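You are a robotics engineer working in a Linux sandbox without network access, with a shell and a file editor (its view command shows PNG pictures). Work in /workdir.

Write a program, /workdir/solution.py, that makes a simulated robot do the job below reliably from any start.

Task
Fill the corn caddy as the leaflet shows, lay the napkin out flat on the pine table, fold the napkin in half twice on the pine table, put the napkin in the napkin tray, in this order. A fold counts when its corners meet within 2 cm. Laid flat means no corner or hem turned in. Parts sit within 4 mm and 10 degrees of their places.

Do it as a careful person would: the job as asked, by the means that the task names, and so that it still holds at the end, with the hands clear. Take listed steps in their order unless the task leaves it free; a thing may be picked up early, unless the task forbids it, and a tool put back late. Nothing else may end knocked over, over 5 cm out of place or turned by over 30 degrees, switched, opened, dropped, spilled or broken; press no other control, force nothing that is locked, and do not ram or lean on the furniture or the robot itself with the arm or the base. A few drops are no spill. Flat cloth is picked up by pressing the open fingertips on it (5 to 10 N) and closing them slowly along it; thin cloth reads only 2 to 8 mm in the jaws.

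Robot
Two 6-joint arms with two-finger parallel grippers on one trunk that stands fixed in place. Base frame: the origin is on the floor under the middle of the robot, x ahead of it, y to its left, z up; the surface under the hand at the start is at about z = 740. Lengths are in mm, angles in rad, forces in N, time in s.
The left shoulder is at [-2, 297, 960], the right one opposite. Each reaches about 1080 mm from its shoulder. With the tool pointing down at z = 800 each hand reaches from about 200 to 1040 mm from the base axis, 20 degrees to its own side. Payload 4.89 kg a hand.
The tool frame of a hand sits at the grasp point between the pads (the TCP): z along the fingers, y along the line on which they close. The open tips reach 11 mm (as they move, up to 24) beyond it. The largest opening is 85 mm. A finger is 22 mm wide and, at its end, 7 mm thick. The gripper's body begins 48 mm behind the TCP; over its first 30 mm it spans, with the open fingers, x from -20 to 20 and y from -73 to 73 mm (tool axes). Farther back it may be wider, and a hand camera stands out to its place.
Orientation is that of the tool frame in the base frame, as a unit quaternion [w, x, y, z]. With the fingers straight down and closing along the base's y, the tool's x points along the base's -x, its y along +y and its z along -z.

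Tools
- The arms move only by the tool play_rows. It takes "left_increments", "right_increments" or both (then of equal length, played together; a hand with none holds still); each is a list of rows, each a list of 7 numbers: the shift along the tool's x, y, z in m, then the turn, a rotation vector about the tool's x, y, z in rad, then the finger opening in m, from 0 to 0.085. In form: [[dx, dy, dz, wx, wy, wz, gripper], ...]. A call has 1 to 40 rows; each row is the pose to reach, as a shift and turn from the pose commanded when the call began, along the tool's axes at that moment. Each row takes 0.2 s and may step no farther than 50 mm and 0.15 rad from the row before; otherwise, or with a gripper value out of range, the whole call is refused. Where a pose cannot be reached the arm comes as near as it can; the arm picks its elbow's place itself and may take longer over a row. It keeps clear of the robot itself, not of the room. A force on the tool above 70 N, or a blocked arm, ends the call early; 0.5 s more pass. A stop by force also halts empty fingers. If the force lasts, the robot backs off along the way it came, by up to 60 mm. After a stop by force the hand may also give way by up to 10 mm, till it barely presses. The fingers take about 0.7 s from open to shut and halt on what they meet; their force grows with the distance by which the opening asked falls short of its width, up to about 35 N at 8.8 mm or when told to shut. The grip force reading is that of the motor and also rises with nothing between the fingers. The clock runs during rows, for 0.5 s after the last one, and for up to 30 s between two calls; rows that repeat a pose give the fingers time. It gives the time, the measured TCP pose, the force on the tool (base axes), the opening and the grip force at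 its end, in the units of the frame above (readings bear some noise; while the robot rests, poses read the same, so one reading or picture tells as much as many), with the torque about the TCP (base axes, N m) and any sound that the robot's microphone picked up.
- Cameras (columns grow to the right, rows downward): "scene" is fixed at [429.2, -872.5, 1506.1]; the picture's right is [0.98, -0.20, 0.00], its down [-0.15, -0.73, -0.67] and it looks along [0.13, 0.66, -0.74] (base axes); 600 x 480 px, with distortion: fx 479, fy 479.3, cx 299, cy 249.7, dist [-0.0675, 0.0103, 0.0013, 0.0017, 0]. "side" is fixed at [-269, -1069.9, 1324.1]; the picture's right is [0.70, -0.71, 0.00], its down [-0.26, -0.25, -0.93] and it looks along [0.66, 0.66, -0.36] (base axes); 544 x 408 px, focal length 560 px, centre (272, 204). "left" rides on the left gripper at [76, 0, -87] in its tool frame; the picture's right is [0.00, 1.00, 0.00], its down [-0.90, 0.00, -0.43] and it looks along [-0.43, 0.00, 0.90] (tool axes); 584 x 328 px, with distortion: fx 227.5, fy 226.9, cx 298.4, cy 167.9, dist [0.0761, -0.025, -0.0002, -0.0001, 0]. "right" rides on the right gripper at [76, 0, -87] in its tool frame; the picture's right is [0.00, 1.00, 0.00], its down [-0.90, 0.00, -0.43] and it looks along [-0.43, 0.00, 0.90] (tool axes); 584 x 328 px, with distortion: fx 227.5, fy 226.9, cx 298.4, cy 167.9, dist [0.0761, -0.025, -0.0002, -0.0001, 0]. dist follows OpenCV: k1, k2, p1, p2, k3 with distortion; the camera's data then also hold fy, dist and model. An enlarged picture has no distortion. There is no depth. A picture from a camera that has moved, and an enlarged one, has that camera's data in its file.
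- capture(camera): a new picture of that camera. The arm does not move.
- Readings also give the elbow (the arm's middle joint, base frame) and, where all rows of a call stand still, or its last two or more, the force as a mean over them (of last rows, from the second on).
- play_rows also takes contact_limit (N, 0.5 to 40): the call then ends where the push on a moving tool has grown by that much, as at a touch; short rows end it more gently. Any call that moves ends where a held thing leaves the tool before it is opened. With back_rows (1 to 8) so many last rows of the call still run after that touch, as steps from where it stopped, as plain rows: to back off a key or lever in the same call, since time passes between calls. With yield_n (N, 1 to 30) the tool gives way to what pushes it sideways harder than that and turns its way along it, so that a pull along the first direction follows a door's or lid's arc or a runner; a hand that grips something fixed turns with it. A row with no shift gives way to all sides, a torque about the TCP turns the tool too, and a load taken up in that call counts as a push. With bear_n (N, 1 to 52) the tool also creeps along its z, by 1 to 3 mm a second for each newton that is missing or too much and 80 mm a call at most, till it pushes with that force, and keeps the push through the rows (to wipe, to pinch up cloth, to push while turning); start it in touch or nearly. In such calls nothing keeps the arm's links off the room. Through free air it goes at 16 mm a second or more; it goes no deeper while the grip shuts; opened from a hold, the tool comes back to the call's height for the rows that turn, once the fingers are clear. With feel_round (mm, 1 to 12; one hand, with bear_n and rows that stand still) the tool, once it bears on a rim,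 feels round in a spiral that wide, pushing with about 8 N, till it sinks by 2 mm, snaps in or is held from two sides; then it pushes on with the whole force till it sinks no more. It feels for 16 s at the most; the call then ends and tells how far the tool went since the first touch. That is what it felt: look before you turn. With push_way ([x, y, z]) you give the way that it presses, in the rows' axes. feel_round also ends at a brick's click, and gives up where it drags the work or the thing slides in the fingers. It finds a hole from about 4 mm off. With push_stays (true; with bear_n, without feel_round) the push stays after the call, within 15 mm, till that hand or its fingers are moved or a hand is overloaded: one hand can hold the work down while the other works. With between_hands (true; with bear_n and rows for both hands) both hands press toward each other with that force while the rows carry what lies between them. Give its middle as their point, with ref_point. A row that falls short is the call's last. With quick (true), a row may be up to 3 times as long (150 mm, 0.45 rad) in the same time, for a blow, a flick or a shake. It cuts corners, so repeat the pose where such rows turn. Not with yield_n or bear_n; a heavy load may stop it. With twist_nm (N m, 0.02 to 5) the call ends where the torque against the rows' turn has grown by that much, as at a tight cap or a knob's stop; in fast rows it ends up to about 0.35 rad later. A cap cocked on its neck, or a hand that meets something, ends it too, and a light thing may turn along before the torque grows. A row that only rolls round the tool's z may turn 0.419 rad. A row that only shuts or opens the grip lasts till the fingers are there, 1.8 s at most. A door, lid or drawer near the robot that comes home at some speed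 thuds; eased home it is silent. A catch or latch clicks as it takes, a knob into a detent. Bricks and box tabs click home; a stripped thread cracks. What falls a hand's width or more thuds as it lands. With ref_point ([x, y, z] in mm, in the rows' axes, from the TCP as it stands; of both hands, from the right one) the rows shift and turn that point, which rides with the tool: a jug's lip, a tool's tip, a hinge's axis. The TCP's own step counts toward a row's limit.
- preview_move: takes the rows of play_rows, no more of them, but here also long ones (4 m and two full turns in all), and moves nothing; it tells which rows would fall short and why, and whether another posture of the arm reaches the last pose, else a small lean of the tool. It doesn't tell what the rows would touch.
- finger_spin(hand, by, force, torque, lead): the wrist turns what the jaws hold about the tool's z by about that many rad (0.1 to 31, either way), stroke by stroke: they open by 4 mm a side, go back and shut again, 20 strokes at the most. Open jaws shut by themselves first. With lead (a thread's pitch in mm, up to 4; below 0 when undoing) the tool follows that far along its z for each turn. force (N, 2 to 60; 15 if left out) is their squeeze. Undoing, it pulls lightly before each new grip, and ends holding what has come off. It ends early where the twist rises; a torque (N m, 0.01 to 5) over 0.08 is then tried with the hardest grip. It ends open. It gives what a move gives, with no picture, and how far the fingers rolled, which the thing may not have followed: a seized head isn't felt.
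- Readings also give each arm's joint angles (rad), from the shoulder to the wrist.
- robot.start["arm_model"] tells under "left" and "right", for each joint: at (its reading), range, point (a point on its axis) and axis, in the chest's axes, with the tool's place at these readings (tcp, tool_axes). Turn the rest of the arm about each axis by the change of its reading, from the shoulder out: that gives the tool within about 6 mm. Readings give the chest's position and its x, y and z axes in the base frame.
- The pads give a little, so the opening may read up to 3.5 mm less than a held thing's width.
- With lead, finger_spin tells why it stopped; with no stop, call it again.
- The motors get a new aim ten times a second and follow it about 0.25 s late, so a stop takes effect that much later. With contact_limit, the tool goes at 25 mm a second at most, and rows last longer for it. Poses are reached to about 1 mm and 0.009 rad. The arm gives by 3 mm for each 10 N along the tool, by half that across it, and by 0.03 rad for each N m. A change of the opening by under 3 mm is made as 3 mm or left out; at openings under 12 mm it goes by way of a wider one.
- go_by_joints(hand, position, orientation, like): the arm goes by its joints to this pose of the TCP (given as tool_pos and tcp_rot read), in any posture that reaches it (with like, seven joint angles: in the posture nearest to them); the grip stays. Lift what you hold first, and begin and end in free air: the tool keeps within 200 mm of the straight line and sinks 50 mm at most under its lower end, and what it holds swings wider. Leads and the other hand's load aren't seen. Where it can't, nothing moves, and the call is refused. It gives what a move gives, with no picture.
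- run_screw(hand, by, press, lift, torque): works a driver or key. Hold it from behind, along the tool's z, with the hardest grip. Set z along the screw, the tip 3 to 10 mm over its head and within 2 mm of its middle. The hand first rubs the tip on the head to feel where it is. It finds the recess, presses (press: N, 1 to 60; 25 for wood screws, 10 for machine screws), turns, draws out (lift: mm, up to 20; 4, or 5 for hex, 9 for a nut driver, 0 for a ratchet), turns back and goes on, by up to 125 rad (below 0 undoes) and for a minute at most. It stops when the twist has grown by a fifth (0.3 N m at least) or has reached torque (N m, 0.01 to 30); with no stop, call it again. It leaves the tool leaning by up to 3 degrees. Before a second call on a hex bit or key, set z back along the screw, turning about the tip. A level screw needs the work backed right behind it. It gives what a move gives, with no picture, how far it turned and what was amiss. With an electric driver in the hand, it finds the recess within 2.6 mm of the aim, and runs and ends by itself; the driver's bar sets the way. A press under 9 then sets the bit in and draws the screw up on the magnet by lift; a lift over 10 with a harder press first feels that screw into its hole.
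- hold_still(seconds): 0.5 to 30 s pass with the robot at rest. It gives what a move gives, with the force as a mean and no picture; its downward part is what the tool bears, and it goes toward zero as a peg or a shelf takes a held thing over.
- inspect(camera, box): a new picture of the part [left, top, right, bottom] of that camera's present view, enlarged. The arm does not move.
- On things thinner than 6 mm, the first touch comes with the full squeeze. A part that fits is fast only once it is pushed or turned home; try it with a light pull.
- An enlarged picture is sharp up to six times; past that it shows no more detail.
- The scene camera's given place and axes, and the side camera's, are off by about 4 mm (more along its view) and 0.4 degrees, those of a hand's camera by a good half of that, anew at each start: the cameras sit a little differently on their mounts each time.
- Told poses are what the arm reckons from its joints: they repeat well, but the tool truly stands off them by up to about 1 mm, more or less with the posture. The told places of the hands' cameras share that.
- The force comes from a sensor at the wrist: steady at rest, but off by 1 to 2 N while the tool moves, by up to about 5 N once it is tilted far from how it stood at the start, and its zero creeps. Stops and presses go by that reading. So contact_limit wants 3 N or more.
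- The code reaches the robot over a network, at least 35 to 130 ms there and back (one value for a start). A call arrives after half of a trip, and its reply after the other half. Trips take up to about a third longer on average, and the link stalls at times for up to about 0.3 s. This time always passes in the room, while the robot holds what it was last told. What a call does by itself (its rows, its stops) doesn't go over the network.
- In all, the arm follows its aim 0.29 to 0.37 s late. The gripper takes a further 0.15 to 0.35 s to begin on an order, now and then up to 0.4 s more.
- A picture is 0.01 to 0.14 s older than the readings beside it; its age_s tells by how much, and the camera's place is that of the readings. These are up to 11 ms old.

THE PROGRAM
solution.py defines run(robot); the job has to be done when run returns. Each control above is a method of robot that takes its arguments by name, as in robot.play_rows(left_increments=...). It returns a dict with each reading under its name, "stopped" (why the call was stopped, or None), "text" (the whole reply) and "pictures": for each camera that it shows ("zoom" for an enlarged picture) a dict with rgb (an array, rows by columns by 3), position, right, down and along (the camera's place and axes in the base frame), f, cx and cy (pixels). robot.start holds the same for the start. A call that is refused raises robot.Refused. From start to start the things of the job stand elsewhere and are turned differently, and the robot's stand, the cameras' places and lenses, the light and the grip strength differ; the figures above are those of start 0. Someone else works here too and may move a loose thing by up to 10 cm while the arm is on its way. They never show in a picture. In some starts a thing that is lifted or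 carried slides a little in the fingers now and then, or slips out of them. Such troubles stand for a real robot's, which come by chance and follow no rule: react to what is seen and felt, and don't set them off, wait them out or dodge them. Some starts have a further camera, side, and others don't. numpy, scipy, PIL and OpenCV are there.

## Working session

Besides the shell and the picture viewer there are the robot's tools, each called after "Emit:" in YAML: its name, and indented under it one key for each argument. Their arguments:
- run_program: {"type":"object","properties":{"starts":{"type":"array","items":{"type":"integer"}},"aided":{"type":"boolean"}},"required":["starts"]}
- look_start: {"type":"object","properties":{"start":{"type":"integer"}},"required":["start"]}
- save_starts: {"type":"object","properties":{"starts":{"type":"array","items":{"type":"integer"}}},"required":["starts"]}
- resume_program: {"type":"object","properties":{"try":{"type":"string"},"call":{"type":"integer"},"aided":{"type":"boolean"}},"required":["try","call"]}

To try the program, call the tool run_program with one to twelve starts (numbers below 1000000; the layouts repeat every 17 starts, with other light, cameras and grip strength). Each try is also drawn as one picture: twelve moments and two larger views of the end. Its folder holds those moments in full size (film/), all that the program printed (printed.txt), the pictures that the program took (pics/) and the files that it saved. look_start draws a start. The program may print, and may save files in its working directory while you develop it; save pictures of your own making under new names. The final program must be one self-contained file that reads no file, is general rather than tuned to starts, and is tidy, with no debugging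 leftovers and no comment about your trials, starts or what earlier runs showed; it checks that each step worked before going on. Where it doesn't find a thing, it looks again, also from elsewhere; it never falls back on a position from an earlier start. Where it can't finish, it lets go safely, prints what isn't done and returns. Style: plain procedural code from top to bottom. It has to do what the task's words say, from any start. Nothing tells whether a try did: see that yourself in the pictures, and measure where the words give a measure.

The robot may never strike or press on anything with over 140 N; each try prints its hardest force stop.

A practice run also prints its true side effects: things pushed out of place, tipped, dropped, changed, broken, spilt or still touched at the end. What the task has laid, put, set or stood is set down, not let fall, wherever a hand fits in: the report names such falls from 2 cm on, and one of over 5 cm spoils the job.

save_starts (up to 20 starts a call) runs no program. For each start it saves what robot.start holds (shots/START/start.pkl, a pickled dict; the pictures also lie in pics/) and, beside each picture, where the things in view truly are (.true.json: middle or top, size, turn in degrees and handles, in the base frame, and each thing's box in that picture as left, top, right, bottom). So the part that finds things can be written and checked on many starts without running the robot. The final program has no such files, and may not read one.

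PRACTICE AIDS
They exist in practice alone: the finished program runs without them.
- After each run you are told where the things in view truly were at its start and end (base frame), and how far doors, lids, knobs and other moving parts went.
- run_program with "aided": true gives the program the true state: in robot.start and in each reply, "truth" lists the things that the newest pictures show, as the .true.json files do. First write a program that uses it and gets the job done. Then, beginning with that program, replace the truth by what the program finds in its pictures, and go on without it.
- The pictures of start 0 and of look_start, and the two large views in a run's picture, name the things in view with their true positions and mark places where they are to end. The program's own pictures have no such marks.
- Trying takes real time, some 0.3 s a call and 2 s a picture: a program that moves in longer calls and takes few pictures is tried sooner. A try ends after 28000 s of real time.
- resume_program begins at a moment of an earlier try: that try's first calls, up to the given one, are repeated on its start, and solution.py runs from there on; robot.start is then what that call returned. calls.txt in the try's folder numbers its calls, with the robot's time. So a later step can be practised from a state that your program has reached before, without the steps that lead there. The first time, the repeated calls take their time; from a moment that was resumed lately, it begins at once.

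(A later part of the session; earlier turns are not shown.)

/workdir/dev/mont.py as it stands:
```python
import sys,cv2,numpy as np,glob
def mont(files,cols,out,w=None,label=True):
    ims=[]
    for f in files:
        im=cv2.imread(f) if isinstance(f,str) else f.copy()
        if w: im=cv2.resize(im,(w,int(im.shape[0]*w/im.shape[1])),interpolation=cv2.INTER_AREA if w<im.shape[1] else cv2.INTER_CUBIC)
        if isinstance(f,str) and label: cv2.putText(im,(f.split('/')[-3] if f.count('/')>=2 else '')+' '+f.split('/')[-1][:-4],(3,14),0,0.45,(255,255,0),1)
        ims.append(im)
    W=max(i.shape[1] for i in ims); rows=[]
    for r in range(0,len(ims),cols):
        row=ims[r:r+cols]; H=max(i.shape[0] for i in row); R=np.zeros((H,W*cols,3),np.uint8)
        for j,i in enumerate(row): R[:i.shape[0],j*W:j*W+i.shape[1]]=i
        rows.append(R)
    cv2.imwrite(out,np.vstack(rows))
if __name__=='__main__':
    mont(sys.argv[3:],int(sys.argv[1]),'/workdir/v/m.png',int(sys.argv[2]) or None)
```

View /workdir/v/m.png

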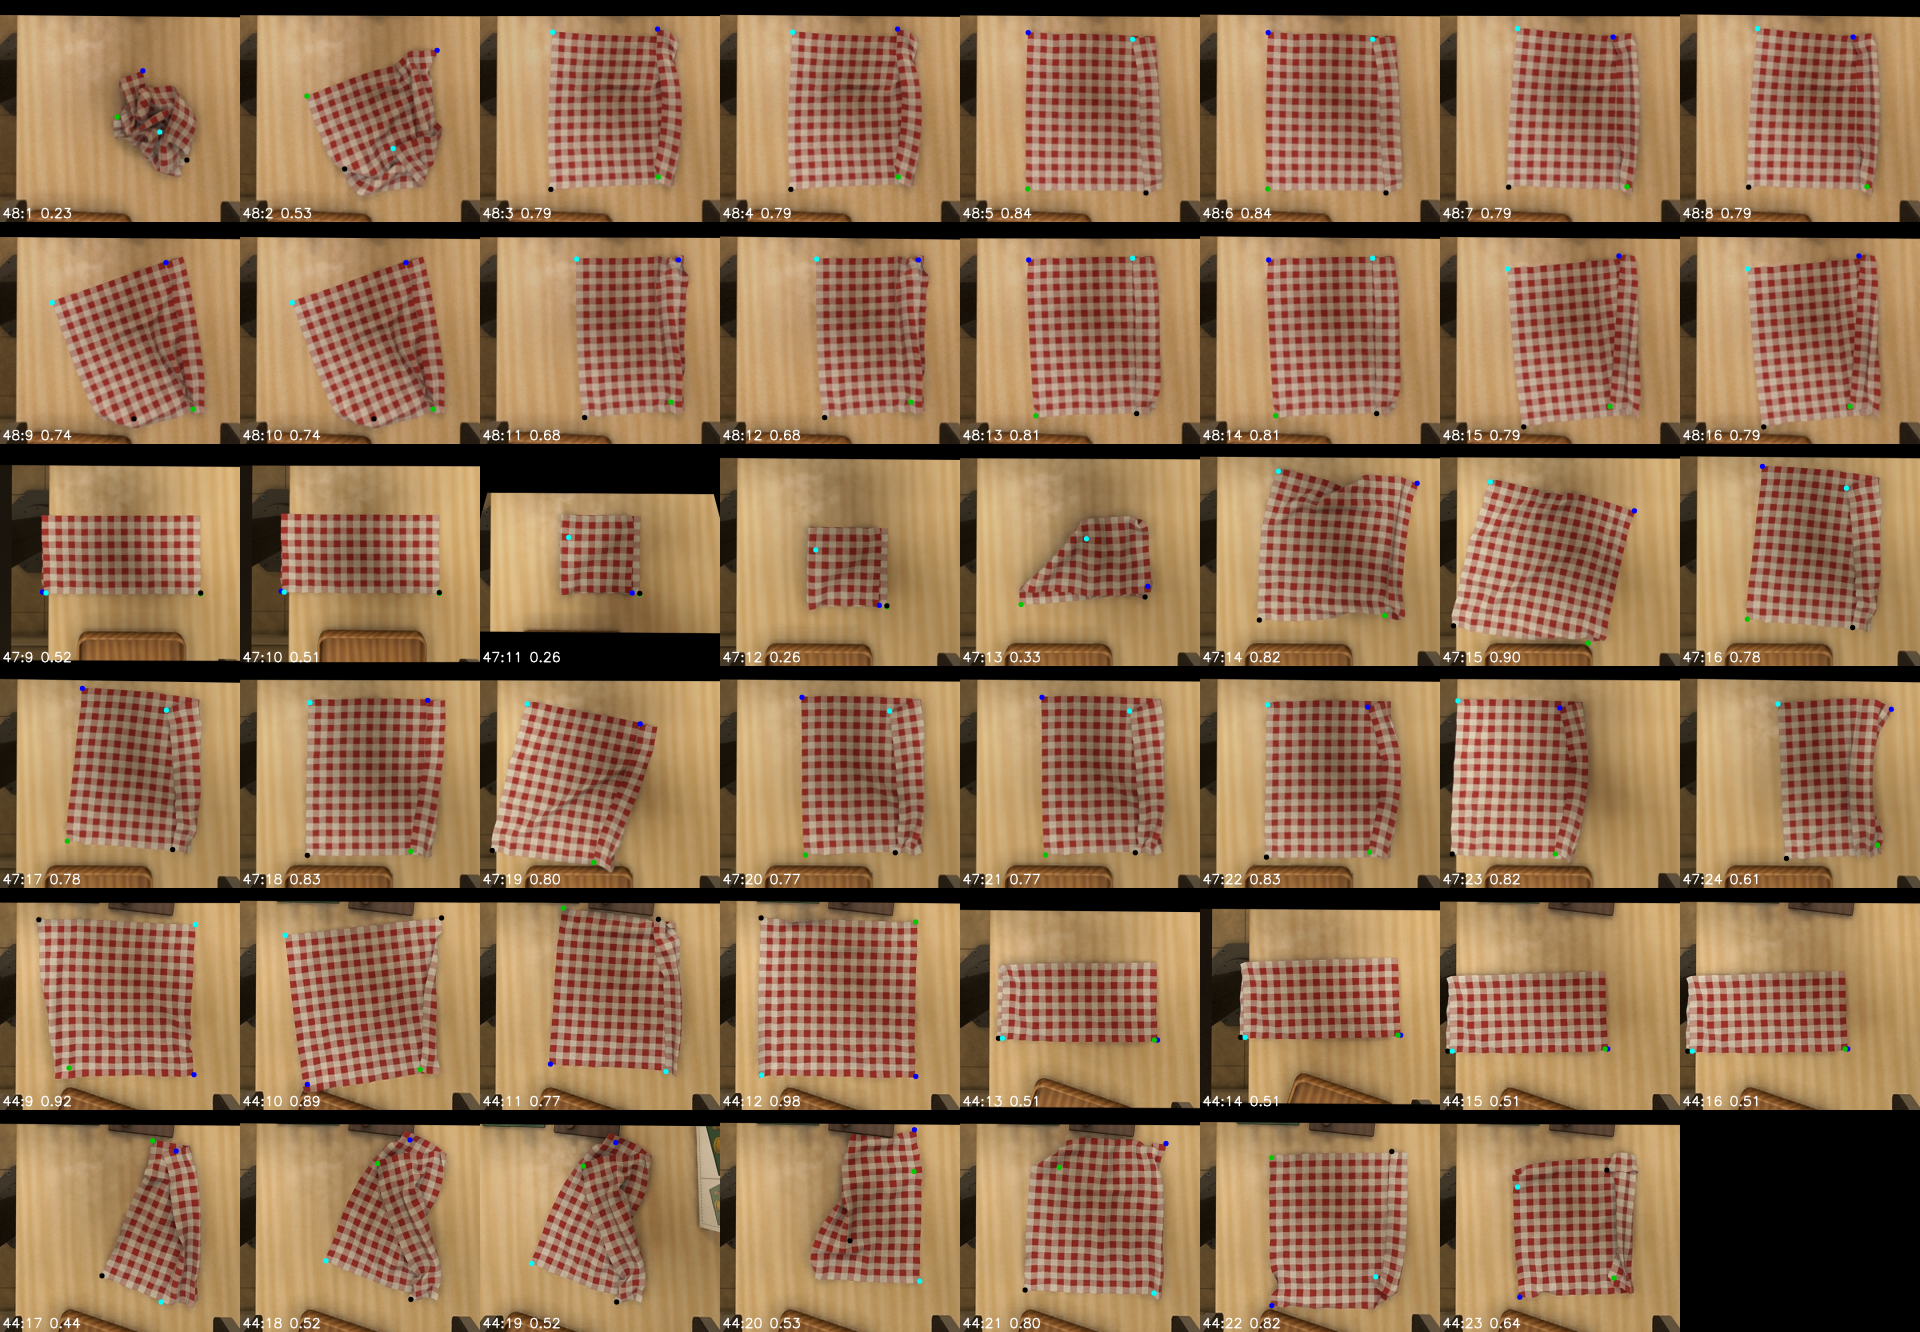

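```bash
cd /workdir; for s in 47 44; do echo == $s; grep -vE "^\S+ (pinch|lifted)" runs/053_start$s/log.txt | sed -n '/CADDY/,$p' | grep -v "force on the tool changed" | cut -c1-230 | head -90; done
```

```text
== 47
376.8 CADDY 1013
382.1 tray [434. 302.] met 0.42 [-1.8 43.1] lane [481. -56.] width 471
384.0 VIEW 1=0.22    real 1027
384.0 PASS (array([-1. ,  0.2]), False, True)
414.9 VIEW 2=0.44    real 1317
414.9 PASS (array([-0.4,  0.9]), False, False)
441.4 VIEW 3=0.85    real 1487
441.4 TURN False
441.4 splay 15
450.8 FELL [[263,98,746],[263,-205,746]] [85.2, 85.2]  can: row 5 (row 5: the arm would meet the robot's body; short by 7.0 mm and 0.07 rad)
451.7 FELL [[263,98,746],[263,-205,746]] [85.2, 85.2]  can: row 1 (row 1: the arm would meet the robot's body; short by 12.0 mm and 0.14 rad)
452.8 under [[276,99,738],[276,-204,740]] [85.2, 85.2] [[301,-174,3],[-44,-177,1],[-46,174,0],[298,170,1]] 1537
456.1 FELL [[253,98,777],[251,-205,779]] [6.0, 7.2]  can: row 13 (row 13: the arm would meet the robot's body; short by 4.0 mm and 0.0 rad)
457.6 FELL [[252,98,776],[250,-205,777]] [1.5, 1.5]  can: row 1 (row 1: the arm would meet the robot's body; short by 6.0 mm and 0.0 rad)
458.5 FELL [[251,99,776],[250,-205,778]] [1.5, 1.5]  can: row 1 (row 1: the arm would meet the robot's body; short by 6.0 mm and 0.0 rad)
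458.5 faces [[251,99,776],[250,-205,778]] [1.5, 1.5] [[327,-174,3],[-5,-172,25],[-6,170,27],[324,170,1]] 1570
469.9 VIEW 4=0.99 (0.99) f2/7 z [1,1,3,12] real 1635
469.9 STROKE [ 301. -233.] [-5. -7.] 51.0
474.6 stroke [[451,254,1000],[299,-235,769]] [85.2, 0.0] [[-75,-245,1],[278,-242,1],[275,107,3],[-71,105,12]] 1649
478.2 VIEW 5=0.99 (0.99) f2/7 z [1,1,3,12] real 1662
478.2 TURN False
480.1 VIEW 6=0.99 (0.99) f2/7 z [1,1,3,12] real 1673
480.1 STROKE [ 300. -233.] [-4. -7.] 51.0
484.7 stroke [[451,254,1000],[299,-235,770]] [85.2, 0.0] [[-75,-245,1],[278,-242,1],[275,107,3],[-71,105,12]] 1690
488.5 VIEW 7=0.99 (0.99) f2/5 z [1,1,3,12] real 1704
488.5 FOLD1
512.8 VIEW 8=0.50   H [[0,2,-4],[9,2,12]] real 1865
512.8 gap [0. 8.] [7. 3.]
512.8 FOLD2
521.0 VIEW 9=0.50   H [[0,2,-3],[8,2,13]] real 1918
521.0 overhang [12. 17.]
528.9 VIEW 10=0.50   H [[0,2,-3],[7,2,14]] real 1968
528.9 overhang [16. 19.]
534.5 under [[278,41,739],[277,-103,738]] [84.9, 85.2] [[-59,86,-2],[297,91,1],[297,89,4],[-52,88,12]] 1983
537.9 FELL [[253,42,778],[253,-105,776]] [6.3, 6.0]  can: row 13 (row 13: the arm would meet the robot's body; short by 4.0 mm and 0.0 rad)
539.4 FELL [[252,42,776],[251,-104,776]] [1.5, 1.5]  can: row 1 (row 1: the arm would meet the robot's body; short by 6.0 mm and 0.0 rad)
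540.3 FELL [[251,41,776],[250,-104,776]] [1.5, 1.5]  can: row 1 (row 1: the arm would meet the robot's body; short by 6.0 mm and 0.0 rad)
540.3 faces [[251,41,776],[250,-104,776]] [1.5, 1.5] [[2,82,12],[324,91,1],[324,89,4],[30,85,11]] 2055
549.0 VIEW 11=0.25    real 2134
549.0 gap [ 20. -10.   5.   2.  19.  22.]
550.7 VIEW 12=0.26    real 2138
550.7 PASS (array([-1., -0.]), False, True)
578.9 VIEW 13=0.33    real 2387
578.9 PASS (array([-0.1, -1. ]), False, False)
607.8 VIEW 14=0.82    real 2598
607.8 TURN False
607.8 splay 15
617.8 FELL [[266,95,740],[262,-201,747]] [85.2, 85.2]  can: row 5 (row 5: the arm would meet the robot's body; short by 5.0 mm and 0.052 rad)
618.7 FELL [[270,94,736],[262,-201,746]] [85.2, 85.2]  can: row 1 (row 1: the arm would meet the robot's body; short by 11.0 mm and 0.122 rad)
619.8 under [[277,95,739],[277,-201,740]] [85.2, 85.2] [[360,-100,6],[256,198,1],[-51,162,1],[36,-165,14]] 2646
623.1 FELL [[254,94,777],[253,-200,780]] [6.3, 6.9]  can: row 13 (row 13: the arm would meet the robot's body; short by 4.0 mm and 0.0 rad)
624.7 FELL [[252,94,776],[251,-201,778]] [1.5, 0.0]  can: row 1 (row 1: the arm would meet the robot's body; short by 6.0 mm and 0.0 rad)
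625.5 FELL [[252,94,776],[249,-201,777]] [1.5, 0.0]  can: row 1 (row 1: the arm would meet the robot's body; short by 5.0 mm and 0.0 rad)
625.5 faces [[252,94,776],[249,-201,777]] [1.5, 0.0] [[386,-99,6],[282,199,1],[-4,162,24],[62,-164,14]] 2673
625.5 LOST [[252,94,776],[249,-201,777]] [1.5, 0.0]
631.5 VIEW 15=0.90 (0.90) f29/7 z [6,1,5,14] real 2695
631.5 PASS (array([1. , 0.3]), True, False)
678.7 VIEW 16=0.78    real 2959
678.7 TURN False
680.7 VIEW 17=0.78    real 2970
680.7 PASS (array([1. , 0.1]), True, False)
699.6 VIEW 18=0.84    real 3085
699.6 TURN False
699.6 splay 28
709.0 FELL [[265,95,743],[266,-197,742]] [85.2, 84.9]  can: row 5 (row 5: the arm would meet the robot's body; short by 3.0 mm and 0.035 rad)
709.9 FELL [[265,95,743],[268,-196,738]] [85.2, 84.9]  can: row 1 (row 1: the arm would meet the robot's body; short by 9.0 mm and 0.105 rad)
710.9 under [[277,96,738],[276,-196,741]] [85.2, 84.9] [[284,-120,8],[180,192,5],[-52,168,1],[30,-165,12]] 3136
714.3 FELL [[253,95,778],[251,-197,778]] [6.9, 7.2]  can: row 13 (row 13: the arm would meet the robot's body; short by 4.0 mm and 0.0 rad)
715.8 FELL [[253,95,777],[250,-196,777]] [1.5, 0.0]  can: row 1 (row 1: the arm would meet the robot's body; short by 8.0 mm and 0.0 rad)
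716.7 FELL [[251,95,776],[248,-196,778]] [1.5, 0.0]  can: row 1 (row 1: the arm would meet the robot's body; short by 6.0 mm and 0.0 rad)
716.7 faces [[251,95,776],[248,-196,778]] [1.5, 0.0] [[310,-120,8],[206,192,5],[-5,167,26],[56,-165,12]] 3166
716.7 LOST [[251,95,776],[248,-196,778]] [1.5, 0.0]
717.7 FELL [[250,95,775],[248,-196,778]] [1.5, 0.0]  can: row 1 (row 1: the arm would meet the robot's body; short by 4.0 mm and 0.0 rad)
724.0 VIEW 19=0.80    real 3199
724.0 PASS (array([1. , 0.2]), True, False)
762.5 stopped play_rows stopped in row 8 (left hand): the force on the tool passed its limit at 70 N (the readings are from after the stop); the commanded pose is now the measured one
778.1 VIEW 20=0.77    real 3465
778.1 TURN False
780.0 VIEW 21=0.77    real 3473
780.0 PASS (array([ 1., -0.]), True, False)
809.6 VIEW 22=0.83    real 3635
809.6 TURN False
809.6 splay 15
819.0 FELL [[262,97,745],[263,-203,745]] [85.2, 85.2]  can: row 5 (row 5: the arm would meet the robot's body; short by 7.0 mm and 0.07 rad)
819.9 FELL [[262,97,745],[263,-203,745]] [85.2, 85.2]  can: row 1 (row 1: the arm would meet the robot's body; short by 12.0 mm and 0.14 rad)
821.0 under [[278,98,739],[276,-204,740]] [85.2, 85.2] [[192,-156,6],[182,173,2],[-54,175,-1],[-41,-172,11]] 3675
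824.3 FELL [[254,97,777],[251,-204,778]] [6.9, 7.2]  can: row 13 (row 13: the arm would meet the robot's body; short by 4.0 mm and 0.0 rad)
825.8 FELL [[252,97,777],[251,-204,778]] [1.5, 0.0]  can: row 1 (row 1: the arm would meet the robot's body; short by 7.0 mm and 0.0 rad)
826.7 FELL [[251,98,776],[249,-204,777]] [1.5, 0.0]  can: row 1 (row 1: the arm would meet the robot's body; short by 5.0 mm and 0.0 rad)
826.7 faces [[251,98,776],[249,-204,777]] [1.5, 0.0] [[219,-156,6],[209,173,2],[-5,172,26],[-4,-171,18]] 3696
== 44
430.0 CADDY 1028
435.2 tray [435. 234.] met 0.51 [0.3 0.4] lane [ 484. -107.] width 373
436.9 VIEW 1=0.22    real 1045
436.9 PASS (array([ 0.7, -0.8]), False, True)
470.6 VIEW 2=0.25    real 1399
470.6 PASS (array([ 1. , -0.3]), False, True)
501.7 VIEW 3=0.25    real 1673
501.7 PASS (array([0.9, 0.4]), False, True)
532.4 VIEW 4=0.39    real 1941
532.4 PASS (array([ 0.2, -1. ]), False, False)
556.6 VIEW 5=0.39    real 2102
556.6 PASS (array([ 0.9, -0.5]), False, False)
575.9 stopped play_rows stopped in row 2 (left hand): the held thing left the tool; the commanded pose is now the measured one
584.1 LOST [[634,65,769],[636,-277,771]] [0.0, 1.6]
591.0 VIEW 6=0.45    real 2360
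593.3 VIEW 7=0.44    real 2365
593.3 PASS (array([0.7, 0.7]), False, False)
624.8 VIEW 8=0.69    real 2566
624.8 TURN False
624.8 splay 28
634.8 under [[280,44,739],[278,-246,740]] [84.8, 85.1] [[-50,171,0],[190,145,2],[211,-67,6],[-38,-178,1]] 2616
638.3 FELL [[252,44,775],[251,-247,778]] [1.6, 1.6]  can: row 14 (row 14: the arm would meet the robot's body; short by 5.0 mm and 0.0 rad)
639.1 faces [[251,44,775],[250,-247,777]] [1.6, 1.6] [[-4,168,24],[219,146,2],[240,-66,6],[-6,-163,26]] 2640
650.5 VIEW 9=0.92 (0.92) f44/6 z [1,10,8,1] real 2698
650.5 TURN False
650.5 splay 28
660.1 under [[280,52,738],[278,-254,741]] [85.1, 85.1] [[256,209,1],[-21,161,7],[-54,-182,4],[299,-141,1]] 2734
663.6 FELL [[254,52,776],[252,-254,778]] [2.0, 1.6]  can: row 14 (row 14: the arm would meet the robot's body; short by 6.0 mm and 0.0 rad)
664.4 FELL [[251,52,775],[250,-254,776]] [2.0, 1.6]  can: row 1 (row 1: the arm would meet the robot's body; short by 3.0 mm and 0.0 rad)
664.4 faces [[251,52,775],[250,-254,776]] [2.0, 1.6] [[282,208,1],[19,159,2],[-15,-174,41],[326,-142,1]] 2756
675.9 VIEW 10=0.91 (0.89) f41/3 z [24,3,1,1] real 2818
675.9 PASS (array([0.1, 1. ]), True, False)
704.3 VIEW 11=0.77    real 2962
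704.3 TURN False
704.3 splay 28
714.8 under [[279,47,738],[278,-250,741]] [85.1, 85.1] [[-49,177,0],[-46,-177,0],[174,-165,12],[211,176,2]] 3005
718.3 FELL [[254,47,776],[252,-249,778]] [1.6, 1.6]  can: row 14 (row 14: the arm would meet the robot's body; short by 5.0 mm and 0.0 rad)
719.1 FELL [[251,46,774],[250,-250,777]] [1.6, 1.6]  can: row 1 (row 1: the arm would meet the robot's body; short by 3.0 mm and 0.0 rad)
719.1 faces [[251,46,774],[250,-250,777]] [1.6, 1.6] [[-6,170,26],[-5,-173,26],[203,-165,12],[238,176,3]] 3026
730.4 VIEW 12=0.98 (0.98) f7/3 z [1,10,1,11] real 3090
730.4 FOLD1
753.4 VIEW 13=0.49   H [[7,0,1],[-9,0,-3]] real 3217
753.4 gap [2. 5.] [9. 4.]
753.4 FOLD2
761.1 VIEW 14=0.48   H [[6,0,1],[-10,0,-4]] real 3250
761.1 overhang [13. 24.]
763.4 VIEW 15=0.49   H [[6,0,1],[-10,0,-4]] real 3255
764.8 VIEW 16=0.49   H [[6,0,1],[-10,0,-4]] real 3258
764.8 PASS (array([0., 1.]), True, False)
793.2 VIEW 17=0.44    real 3433
793.2 PASS (array([0.9, 0.3]), True, False)
834.7 VIEW 18=0.53    real 3655
836.9 VIEW 19=0.52    real 3659
836.9 TURN False
836.9 splay 22
847.8 under [[280,13,739],[279,-218,741]] [85.1, 84.8] [[-49,-213,-1],[-45,-110,14],[175,137,1],[-52,140,0]] 3710
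851.3 FELL [[253,15,776],[252,-218,778]] [1.6, 2.0]  can: row 14 (row 14: the arm would meet the robot's body; short by 5.0 mm and 0.0 rad)
852.1 FELL [[252,14,774],[250,-219,777]] [1.6, 2.0]  can: row 1 (row 1: the arm would meet the robot's body; short by 3.0 mm and 0.0 rad)
852.1 faces [[252,14,774],[250,-219,777]] [1.6, 2.0] [[-21,-205,-1],[2,-111,15],[204,137,1],[-10,133,32]] 3736
864.8 VIEW 20=0.53    real 3806
864.8 PASS (array([-1.,  0.]), True, False)
899.9 VIEW 21=0.81    real 3959
899.9 PASS (array([ 0.1, -1. ]), False, False)
931.5 VIEW 22=0.83    real 4108
931.5 PASS (array([0., 1.]), False, False)
962.0 VIEW 23=0.64    real 4359
962.0 RESULT the napkin is not laid flat, folded or put in its tray
969.3 check 0 met 0.75 mark 0.99
969.3 sits 0 [ 0.2 -0.2  1.5] tilt 0.3
969.3 check 1 met 0.68 mark 0.98
969.3 sits 1 [0.2 0.8 1. ] tilt 1.0
969.3 check 2 met 0.74 mark 0.92
969.3 sits 2 [1.  0.7 0.4] tilt 0.3
969.3 check 3 met 0.49 mark 0.78
969.3 sits 3 [-1.4  0.3  0.8] tilt 2.7
969.3 check 4 met 0.86 mark 0.82
969.3 sits 4 [-0.8  0.7  0.8] tilt 1.2
969.3 check 5 met 0.74 mark 1.00
969.3 sits 5 [-1.5  0.   0. ] tilt 1.0
969.3 check 6 met 0.75 mark 0.99
969.3 sits 6 [0.5 2.  0. ] tilt 1.9
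```

```bash
cd /workdir; cat dev/r2b.py dev/r3.py; cat dev/elbow.py | head -40; cat build.sh dev/sum.sh
```

```text
import inspect as _i
def run_preview(robot):
    scene(robot,1); state.update(up=2,most=99); hurry([in_lane(160,1000,320)]); real={h:pose(h) for h in HANDS}; now=dict(state['now'])
    for no in (5,9,10,11,13,14,16,4,1,15,8,7,0):
        state['now']=now
        try: layout(no)
        except IndexError: log('scene',no,'unknown'); continue
        one(robot,real)
def one(robot,real):
    global look_at_napkin, find_tray, peek
    lane=state['lane'].copy()
    class V:
        def __init__(s): s.now=dict(state['now'])
        def ask(s,a,keep):
            rows={}
            for h in HANDS:
                p,R=pose(h); r=np.array(a.get(h+'_increments') or [[0]*7]*len(a.get('left_increments') or a['right_increments']))
                r=r[::-1][::keep][::-1]; P,Q=real[h]
                way=[(at_height((P+p)/2,max(p[2],950)),Q),(p,R)]+[(p+R@x[:3]*1000,R@Rotation.from_rotvec(x[3:6]).as_matrix()) for x in r]
                rows[h+'_increments']=[[*(Q.T@(u-P)/1000).tolist(),*Rotation.from_matrix(Q.T@U).as_rotvec().tolist(),0.02] for u,U in way]
                rows[h]=way
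            return robot.preview_move(**{k:v for k,v in rows.items() if k not in HANDS}),rows
        def preview_move(s,**a):
            r,rows=s.ask(a,1)
            for l in r['text'].split('\n'):
                if 'fall short' in l:
                    k=int(re.search(r'\(row (\d+)',l).group(1))-1; h=l.split()[0]; log('   pre',h,rows[h][k][0].round(),l[l.index('(row'):].split('; no')[0].split('; ano')[0])
            return r
        def play_rows(s,**a):
            r,rows=s.ask(a,1 if len(a.get('left_increments') or a['right_increments'])<30 else 2)
            for l in r['text'].split('\n'):
                if 'fall short' in l:
                    k=int(re.search(r'\(row (\d+)',l).group(1))-1; h=l.split()[0]
                    if k>1: log('SHORT',[f.function for f in _i.stack()[3:7] if f.function not in ('glide','hurry','carry')][0],h,rows[h][k][0].round(),l[l.index('(row'):].split('; no')[0].split('; ano')[0])
            n=dict(s.now)
            for h in HANDS:
                p,R=rows[h][-1]; q=Rotation.from_matrix(R).as_quat(); n[h+'_tool_pos']=p; n[h+'_tcp_rot']=[q[3],*q[:3]]
                if a.get(h+'_increments'): n[h+'_width']=max(a[h+'_increments'][-1][6]*1000,2.5)
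            n['stopped']=None; n['text']=''; s.now=n; return n
    state['robot']=V()
    src=[3,7,8,9,10]; base='044_start6'; o=np.array([584,-45])
    if not room_to_scoop(): src=[1,2,3,4,5,6,7,8]; base='044_start11'; o=np.array([433,-4])
    def look_at_napkin(at,back=128,z=0):
        look_down(HANDS[int(at[1] < state['lane'][1] + 150)],at,back)
        if not src: return None
        d=np.load('/workdir/runs/%s/map%02d.npz'%(base,src.pop(0))); c=cloth_map(d['rgb'],d['seen'],not src); c['origin']=d['o']+lane-o; return c
    def find_tray(): state['lane']=lane.copy(); return True
    peek=lambda *a:0
    y=lane[1]; E=state['edge']
    if room_to_scoop():
        log('scoop',splay_to_scoop(y,317))
        state['bearing']={}
        state['robot'].play_rows(**increments(track_of([scoop(y+5,134,5)[2][0]],4000,7)))
    else: state['robot'].play_rows(**increments(track_of([abreast(lane-(130,0),0,150,770)],4000,7)))
    global take_first_fold, shove_up_fold
    take_first_fold=shove_up_fold=lambda b:True
    src.clear(); into_tray(None,(1,1))

def dev_keep(pic): pass
def run(robot):
    run_preview(robot)
import pickle,numpy as np,cv2
exec(open('/workdir/solution.py').read())
Rot=Rotation
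st=pickle.load(open('/workdir/shots/10/start.pkl','rb')); S={'model':st['arm_model'],'chest':np.array([0,0,960.])}
exec(open('/workdir/dev/kin.py').read())
def joints(hand,p,R):
    s=1 if hand=='left' else -1
    q=np.array(st[hand+'_joint angles'])
    o=follow(hand,q,[((520,s*100,950),down(-s*90)),(p,R)])
    return o[-1][0],o[-1][1]
state['splay']={}
#!/bin/bash
# build.sh files... -> solution.py (dev build)
cd /workdir; cat "$@" | grep -v '^ *#real ' > solution.py; python3 -c "import ast;ast.parse(open('solution.py').read())" && date
#!/bin/bash
for d in $(ls -d runs/$1_start* | sort -t t -k3 -n); do echo -n "${d##*_start}: "; grep -E "VIEW|DRAG|SMOOTH|FOLD|TRAY|LOST|PASS|TURN|STROKE|SHORT|FETCH|misfit|gap|RESULT|stopped" $d/log.txt | grep -v "force on the tool changed" | sed -E 's/^[0-9.]+ //; s/VIEW //; s/ +real [0-9]+//; s/stopped play_rows stopped in row [0-9]+//; s/the held thing.*/slip/; s/TURN.*/TURN/; s/PASS.*True, False.*/PW/; s/PASS.*True.$/PH/; s/PASS.*/P/; s/LOST.*/LOST/; s/FETCH.*/FETCH/; s/\.( |\])/\1/g; s/ +/ /g; s/\[ /[/' | cut -c1-75 | tr '\n' '|'; tail -1 $d/log.txt | cut -d' ' -f1 | tr '\n' ' '; grep -o 'real [0-9]*' $d/log.txt | tail -1; done
```

```bash
cd /workdir; ls runs/053_start47 | head -50; grep -n "" runs/053_start47/calls.txt | awk 'NR>=330 && NR<=400' | cut -c1-260
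```

```text
calls.txt
film
film.png
kept.pkl
log.txt
map01.npz
map02.npz
map03.npz
map04.npz
map05.npz
map06.npz
map07.npz
map08.npz
map09.npz
map10.npz
map11.npz
map12.npz
map13.npz
map14.npz
map15.npz
map16.npz
map17.npz
map18.npz
map19.npz
map20.npz
map21.npz
map22.npz
map23.npz
map24.npz
map25.npz
map26.npz
map27.npz
map28.npz
p01_under.jpg
p02_faces.jpg
p03_stroke.jpg
p04_stroke.jpg
p05_under.jpg
p06_faces.jpg
p07_under.jpg
p08_faces.jpg
p09_under.jpg
p10_faces.jpg
p11_under.jpg
p12_faces.jpg
p13_under.jpg
p14_faces.jpg
pics
printed.txt
solution.py
330:330 339.3 s play_rows
331:331 341.4 s play_rows
332:332 341.5 s inspect
333:333 343.6 s play_rows
334:334 343.7 s inspect
335:335 345.5 s play_rows
336:336 346.6 s play_rows
337:337 349.7 s play_rows
338:338 351.8 s play_rows
339:339 353.5 s play_rows
340:340 353.6 s preview_move
341:341 358.1 s play_rows
342:342 358.1 s capture
343:343 358.3 s inspect
344:344 359.7 s play_rows
345:345 359.7 s inspect
346:346 361.0 s play_rows
347:347 362.7 s play_rows
348:348 364.6 s play_rows
349:349 364.6 s inspect
350:350 367.4 s play_rows
351:351 367.5 s preview_move
352:352 367.6 s preview_move
353:353 367.6 s preview_move
354:354 369.9 s play_rows
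355:355 370.0 s inspect
356:356 372.1 s play_rows
357:357 372.2 s inspect
358:358 373.4 s play_rows
359:359 373.5 s inspect
360:360 376.8 s play_rows
361:361 376.9 s inspect
362:362 380.6 s play_rows
363:363 380.7 s capture
364:364 382.1 s play_rows
365:365 382.1 s inspect
366:366 384.0 s play_rows
367:367 384.1 s inspect
368:368 386.4 s play_rows
369:369 398.2 s play_rows
370:370 400.4 s play_rows
371:371 403.1 s play_rows
372:372 404.8 s play_rows
373:373 409.7 s play_rows
374:374 412.1 s play_rows
375:375 413.0 s play_rows
376:376 414.9 s play_rows
377:377 414.9 s inspect
378:378 417.7 s play_rows
379:379 425.2 s play_rows
380:380 428.3 s play_rows
381:381 431.5 s play_rows
382:382 436.4 s play_rows
383:383 438.7 s play_rows
384:384 439.6 s play_rows
385:385 441.4 s play_rows
386:386 441.5 s inspect
387:387 441.8 s preview_move
388:388 441.9 s preview_move
389:389 442.0 s preview_move
390:390 443.8 s play_rows
391:391 443.9 s preview_move
392:392 447.6 s play_rows
393:393 449.1 s play_rows
394:394 450.8 s play_rows
395:395 451.7 s play_rows
396:396 452.8 s play_rows
397:397 452.8 s inspect
398:398 456.1 s play_rows
399:399 457.6 s play_rows
400:400 458.5 s play_rows
```

```bash
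cd /workdir; python3 dev/mont.py 4 480 runs/053_start47/p0[5-9]*.jpg runs/053_start47/p1[0-4]*.jpg runs/053_start44/p0[1-2]*.jpg; for s in 35 39 41 38; do echo == $s; grep -vE "^\S+ (pinch|lifted|check|sits)" runs/053_start$s/log.txt | sed -n '/CADDY/,$p' | grep -E "FOLD|overhang|faces|under|gap|way|FELL|TRAY|VIEW.*(H|Q|0\.9|1\.0)" | cut -c1-200 | head -60; done
```

```text
== 35
490.8 under [[430,122,739],[431,-114,739]] [85.1, 85.1] [[191,-94,14],[214,137,10],[-58,138,7],[-15,-104,1]] 1707
494.6 faces [[399,121,773],[399,-115,773]] [1.6, 1.6] [[222,-95,13],[245,137,10],[-13,129,32],[12,-103,1]] 1730
505.9 VIEW 6=0.95 (0.95) f7/14 z [5,4,1,1] real 1804
522.7 VIEW 7=0.93 (0.96)  z [2,3,1,1] real 1860
524.1 VIEW 8=0.97 (0.96) f11/16 z [2,3,1,1] real 1864
536.2 under [[431,157,739],[431,-150,739]] [84.8, 84.8] [[-55,-179,1],[-57,171,4],[301,168,1],[294,-181,1]] 1911
540.0 faces [[400,156,773],[399,-150,773]] [1.6, 1.6] [[-15,-168,37],[-9,166,27],[333,169,1],[325,-180,1]] 1929
552.9 VIEW 9=0.99 (0.99) f2/7 z [4,1,4,18] real 2003
561.4 VIEW 10=1.00 (1.00) f1/4 z [4,1,4,16] real 2033
561.4 FOLD1
587.6 VIEW 11=0.50   H [[1,-1,-1],[-16,14,11]] real 2167
587.6 gap [2. 6.] [9. 4.]
587.6 FOLD2
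595.9 VIEW 12=0.49   H [[2,-1,-1],[-16,13,10]] real 2204
595.9 overhang [18. 16.]
601.8 under [[430,40,739],[430,-104,738]] [85.1, 85.1] [[302,91,1],[300,92,2],[-57,86,11],[-41,73,1]] 2216
605.6 faces [[399,40,773],[399,-104,773]] [2.0, 2.0] [[330,93,1],[327,95,1],[-16,75,37],[-4,68,17]] 2243
614.6 VIEW 13=0.25   Q30 [[4,6,1],[3,8,1],[9,-2,2],[-17,-12,14]] real 2310
614.6 gap [ 5. -4.  9. -1.  8. 10.]
614.6 TRAY
629.4 under [[430,55,744],[429,-79,742]] [85.1, 85.1] [[124,-86,1],[125,-84,1],[118,-88,2],[105,-63,13]] 2383
633.2 faces [[400,54,773],[400,-79,774]] [3.2, 2.9] [[153,-83,1],[154,-82,1],[147,-86,2],[133,-61,13]] 2415
633.2 way 1 140 0
645.9 VIEW 14=0.26   Q18 [[-7,5,11],[-6,1,9],[5,-8,8],[7,1,7]] real 2541
645.9 gap [11. -1.  3. 13. 13. 20.]
651.6 VIEW 16=0.27   Q18 [[-7,5,11],[-6,1,9],[5,-8,8],[7,1,7]] real 2552
906.0 under [[430,140,738],[431,-132,739]] [85.1, 85.1] [[157,-167,19],[152,124,2],[-58,158,2],[-36,-172,11]] 4297
909.7 faces [[399,138,774],[399,-132,773]] [1.6, 1.6] [[189,-166,18],[183,125,2],[-15,152,37],[12,-173,11]] 4318
922.9 VIEW 25=0.97 (0.96) f6/11 z [19,2,1,1] real 4377
== 39
378.5 under [[429,117,738],[430,-113,739]] [85.2, 85.2] [[-61,-124,0],[174,-126,3],[170,166,1],[-52,143,1]] 1265
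382.3 faces [[398,118,774],[397,-113,773]] [1.6, 1.6] [[-15,-109,35],[205,-126,3],[201,167,1],[-5,144,20]] 1293
405.0 under [[429,157,739],[429,-153,738]] [85.2, 84.8] [[300,-177,1],[-56,-178,3],[-56,176,-3],[298,172,1]] 1414
408.8 faces [[398,158,774],[398,-153,774]] [1.6, 1.6] [[331,-177,1],[-12,-169,33],[-11,167,30],[329,172,1]] 1436
422.9 VIEW 5=1.00 (1.00) f2/4 z [2,1,1,1] real 1521
422.9 FOLD1
445.2 VIEW 6=0.50   H [[-2,0,-1],[4,-1,1]] real 1644
445.2 gap [0. 5.] [5. 5.]
445.2 FOLD2
454.1 VIEW 7=0.50   H [[-2,0,-1],[4,-1,5]] real 1693
454.1 overhang [16. 17.]
461.3 under [[430,37,739],[430,-107,738]] [85.2, 85.2] [[-61,90,-4],[295,90,2],[297,90,3],[-57,89,1]] 1710
465.0 faces [[398,37,773],[399,-106,773]] [1.6, 1.6] [[-7,88,23],[324,85,2],[326,84,3],[1,74,12]] 1743
474.0 gap [ 9. -7.  4.  8.  9. 16.]
592.5 under [[430,144,738],[429,-141,739]] [85.2, 85.2] [[-50,162,5],[110,120,1],[71,-154,24],[-41,-162,11]] 2823
596.2 faces [[398,145,773],[399,-141,773]] [1.6, 1.6] [[-6,160,21],[142,120,1],[102,-155,23],[3,-162,27]] 2844
609.9 VIEW 14=0.97 (0.96) f3/9 z [1,1,16,1] real 2909
620.0 VIEW 15=0.98 (0.98) f2/8 z [1,1,16,1] real 2944
629.5 under [[430,157,739],[430,-153,738]] [85.2, 85.2] [[296,178,1],[-55,174,-7],[-54,-179,7],[295,-169,1]] 2987
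633.3 faces [[398,157,773],[398,-152,773]] [1.6, 1.6] [[327,178,1],[-14,164,33],[-14,-172,34],[326,-169,1]] 3007
646.7 VIEW 16=0.99 (0.99) f2/6 z [1,14,1,9] real 3076
646.7 FOLD1
671.1 VIEW 17=0.50   H [[-9,6,4],[8,-3,-7]] real 3208
671.1 gap [5. 4.] [10.  5.]
671.1 FOLD2
679.3 VIEW 18=0.50   H [[-9,6,4],[8,-4,-6]] real 3246
679.3 overhang [17. 14.]
685.1 under [[429,36,738],[429,-106,738]] [85.2, 85.2] [[-55,91,6],[297,88,14],[306,82,10],[-47,87,0]] 3259
688.9 faces [[398,37,774],[398,-106,773]] [2.0, 2.0] [[-11,86,30],[328,88,14],[337,82,10],[-5,84,20]] 3275
698.3 VIEW 19=0.25   Q26 [[0,4,5],[4,2,5],[10,-6,8],[-14,0,11]] real 3331
698.3 gap [-8. 15.  2.  1. 18. 32.]
700.0 VIEW 20=0.26   Q26 [[0,4,5],[4,2,5],[10,-6,8],[-14,0,11]] real 3335
== 41
494.9 under [[431,88,738],[431,-189,738]] [84.8, 85.2] [[106,-76,15],[-34,-185,2],[-54,158,-2],[170,131,2]] 1922
498.6 faces [[400,88,774],[400,-188,774]] [1.6, 1.6] [[137,-76,15],[1,-185,12],[-11,144,29],[201,130,2]] 1946
510.0 VIEW 7=0.97 (0.97) f3/5 z [1,6,4,7] real 2016
510.0 FOLD1
534.9 VIEW 8=0.49   H [[-1,-4,-2],[1,-15,-5]] real 2154
534.9 gap [ 2. 12.] [15.  6.]
536.5 VIEW 9=0.49   H [[-1,-4,-2],[1,-15,-5]] real 2158
608.3 under [[430,58,738],[431,-159,738]] [85.2, 85.2] [[160,123,4],[-54,128,-2],[-29,-49,1],[166,-159,11]] 2604
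612.1 faces [[400,59,773],[400,-159,774]] [1.6, 2.0] [[190,122,4],[-12,114,32],[6,-50,1],[196,-159,11]] 2624
621.1 FELL [[776,59,784],[783,-161,784]] [22.4, 22.0]  can: row 7 (row 7: joint 3 at its end (1 is at the shoulder); short by 8.0 mm and 0.0 rad)
659.6 under [[431,106,738],[431,-206,738]] [85.2, 85.2] [[294,174,10],[290,-163,11],[-56,-179,0],[-59,175,0]] 2851
663.4 faces [[400,107,774],[400,-207,773]] [1.6, 1.6] [[325,174,10],[319,-165,11],[-14,-170,35],[-13,160,34]] 2869
675.5 VIEW 14=0.99 (1.00) f2/6 z [1,1,1,6] real 2936
675.5 FOLD1
700.6 VIEW 15=0.50   H [[3,3,-8],[-13,9,-7]] real 3051
700.6 gap [3. 4.] [7. 4.]
700.6 FOLD2
708.8 VIEW 16=0.50   H [[4,3,-8],[-12,9,-8]] real 3089
708.8 overhang [16. 16.]
716.3 under [[432,35,738],[430,-108,738]] [85.2, 85.2] [[-53,85,-2],[-41,76,6],[304,87,1],[300,84,9]] 3105
720.0 faces [[400,35,774],[400,-107,773]] [2.0, 2.0] [[-14,82,34],[1,76,11],[335,87,1],[330,85,9]] 3130
728.9 VIEW 17=0.25   Q30 [[6,-1,10],[-18,-10,4],[7,6,1],[4,4,8]] real 3183
728.9 gap [11. -2.  3. -1. 11. 12.]
728.9 TRAY
743.7 under [[430,37,744],[430,-97,742]] [85.2, 85.2] [[117,-86,10],[108,-62,4],[123,-86,1],[121,-83,8]] 3233
747.4 faces [[401,36,773],[401,-97,774]] [2.4, 2.8] [[141,-85,9],[132,-62,4],[151,-85,1],[148,-82,8]] 3260
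747.4 way 1 140 0
759.6 VIEW 18=0.23   Q31 [[4,-8,7],[15,14,8],[-11,-2,9],[-7,-3,7]] real 3368
759.6 gap [  6. -38.   1.  14.  13.  17.]
== 38
406.1 under [[429,151,739],[429,-158,738]] [84.8, 85.2] [[-53,-178,-5],[-55,176,-6],[146,137,3],[162,-142,1]] 1399
410.0 faces [[398,150,773],[398,-159,773]] [1.6, 1.6] [[-12,-171,33],[-13,164,35],[176,137,3],[193,-142,1]] 1424
423.8 VIEW 4=0.98 (0.99) f2/2 z [4,3,3,7] real 1511
423.8 FOLD1
448.9 VIEW 5=0.50   H [[6,-5,-3],[-11,0,1]] real 1661
448.9 gap [7. 2.] [12.  4.]
448.9 FOLD2
458.3 VIEW 6=0.49   H [[7,-5,-3],[-10,-1,0]] real 1710
458.3 overhang [18. 15.]
464.0 under [[429,39,738],[430,-107,738]] [84.8, 85.2] [[306,90,1],[299,95,4],[-58,89,-1],[-48,90,0]] 1727
468.9 faces [[399,39,773],[398,-106,773]] [2.0, 2.0] [[330,97,1],[319,105,3],[-17,77,41],[-10,81,29]] 1763
477.9 VIEW 7=0.25   Q24 [[0,1,1],[-8,8,2],[11,-6,1],[-4,-3,8]] real 1845
477.9 gap [ 5. -3. 14.  1. 14. 17.]
479.5 VIEW 8=0.26   Q24 [[0,1,1],[-8,8,2],[11,-6,1],[-4,-3,8]] real 1850
541.0 under [[429,150,738],[430,-157,739]] [85.2, 84.8] [[209,-178,1],[-56,-176,0],[-55,180,0],[143,115,3]] 2306
545.0 faces [[398,149,773],[397,-158,774]] [1.6, 1.6] [[238,-178,1],[-14,-158,34],[-13,173,34],[174,115,3]] 2328
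558.6 VIEW 11=0.99 (0.99) f4/4 z [1,2,1,13] real 2408
558.6 FOLD1
585.1 VIEW 12=0.50   H [[-3,0,0],[5,-9,16]] real 2566
585.1 gap [0. 5.] [5. 4.]
585.1 FOLD2
593.7 VIEW 13=0.50   H [[-2,-1,0],[5,-3,8]] real 2621
593.7 overhang [16. 13.]
600.1 under [[430,37,739],[430,-104,738]] [85.2, 85.2] [[-59,88,3],[298,99,1],[300,100,1],[-54,85,11]] 2640
604.1 faces [[399,38,773],[399,-104,773]] [2.0, 2.0] [[-12,82,32],[327,97,1],[329,97,1],[-11,78,30]] 2674
613.1 VIEW 14=0.25   Q7 [[2,1,4],[-4,1,1],[-2,1,2],[2,-3,2]] real 2750
613.1 gap [ 2.  2.  3.  1.  6. 10.]
613.1 TRAY
628.3 under [[430,46,743],[430,-88,743]] [85.2, 85.2] [[120,-83,3],[121,-79,1],[120,-81,1],[117,-84,2]] 2845
632.2 faces [[399,46,774],[399,-88,774]] [2.4, 2.8] [[152,-77,3],[153,-73,1],[152,-75,1],[149,-78,2]] 2881
632.2 way -1 140 0
645.6 VIEW 15=0.25   Q8 [[4,3,9],[-2,0,7],[-1,-3,8],[-1,-1,8]] real 3022
645.6 gap [ 5.  2.  4.  5.  5. 16.]
```

View /workdir/v/m.png

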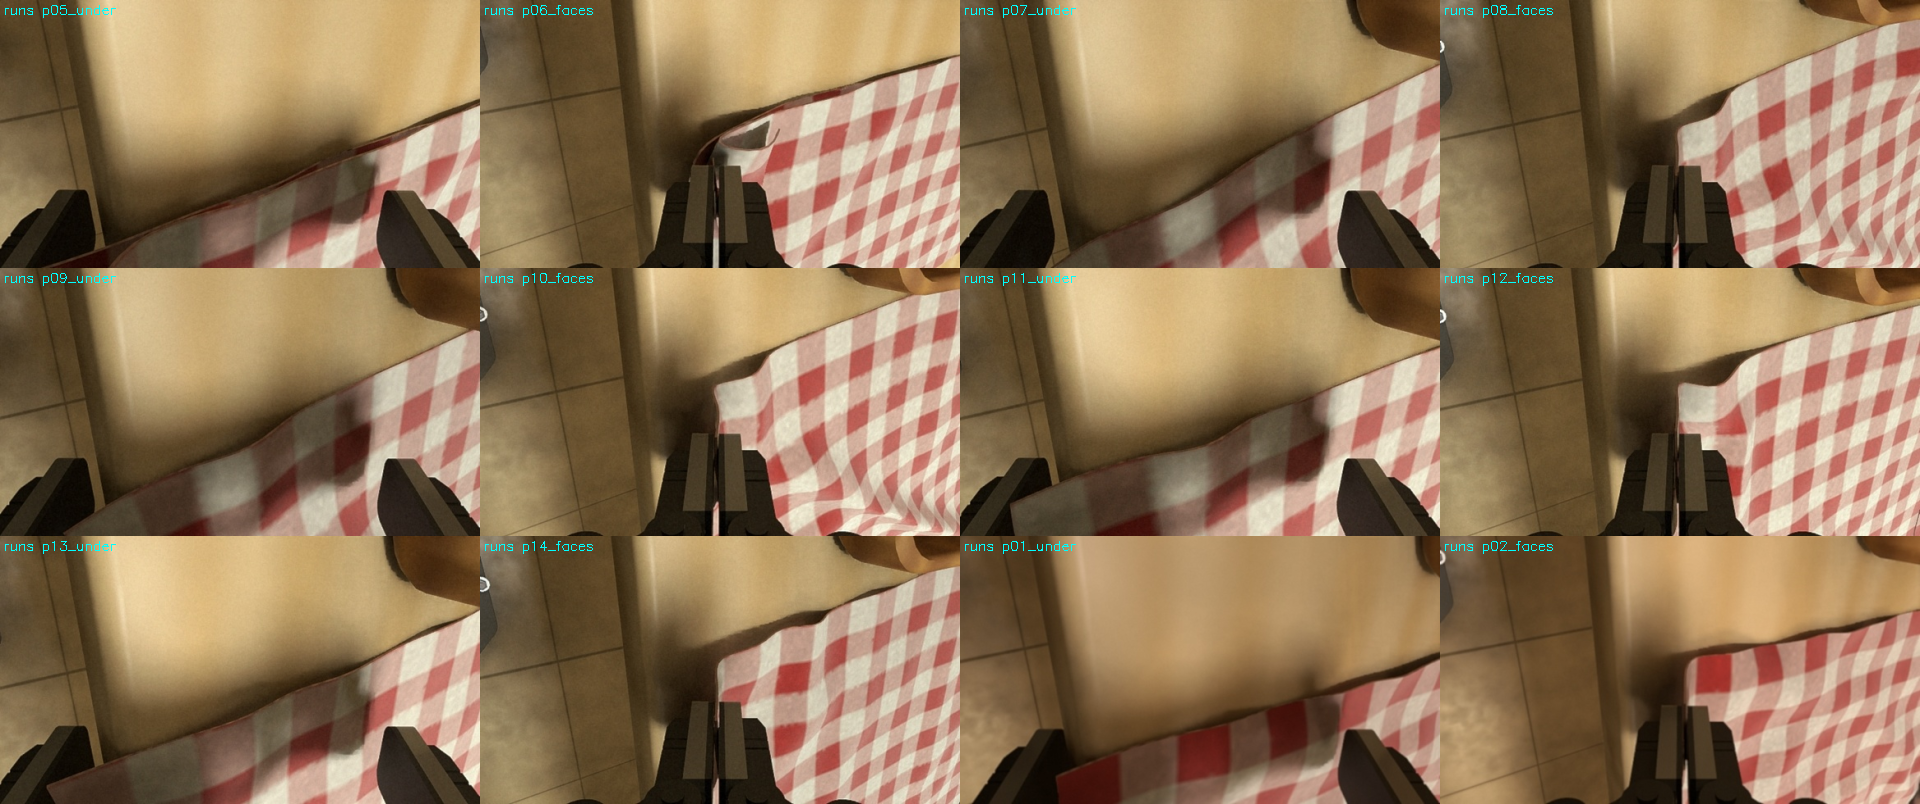

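```bash
cd /workdir; cat dev/mm.py; R=runs/053_start; python3 dev/mm.py 4 480 200 ${R}41/map15.npz ${R}41/map08.npz ${R}35/map11.npz ${R}47/map08.npz ${R}39/map06.npz ${R}38/map12.npz ${R}44/map13.npz ${R}39/map17.npz; cp v/m.png v/m1.png; python3 dev/mm.py 4 480 125 ${R}35/map13.npz ${R}41/map17.npz ${R}39/map08.npz ${R}39/map19.npz ${R}47/map11.npz ${R}38/map07.npz ${R}41/map18.npz ${R}35/map14.npz
```

```text
import numpy as np,cv2,sys
sys.path.insert(0,'/workdir/dev')
from mont import mont
cols,W,half=map(int,sys.argv[1:4]); ims=[]
for f in sys.argv[4:]:
    if f.endswith('png'): ims.append(cv2.imread(f)); continue
    d=np.load(f); im=np.ascontiguousarray(d['rgb'][...,::-1]); t=d['true']
    im=np.uint8(np.clip(im*(200/np.percentile(im,95)),0,255))
    g=cv2.cvtColor(im,cv2.COLOR_BGR2LAB)[...,1]; ys,xs=np.nonzero(g>np.median(g)+20); cx,cy=int(np.median(xs)),int(np.median(ys))
    k=W/(2*half); M=np.float32([[k,0,W/2-k*cx],[0,k,W/2-k*cy]]); im=cv2.warpAffine(im,M,(W,W),flags=cv2.INTER_CUBIC)
    if np.ndim(t):
        for i,p in enumerate(t): cv2.circle(im,tuple(int(v) for v in M@np.r_[p[:2]-d['o'],1]),4,[(255,0,0),(0,160,0),(0,0,0),(255,255,0)][i],-1)
    cv2.putText(im,f[5:-4].replace('start','s'),(5,W-8),0,.6,(255,255,255),2); ims.append(im)
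mont(ims,cols,'v/m.png',W)
```

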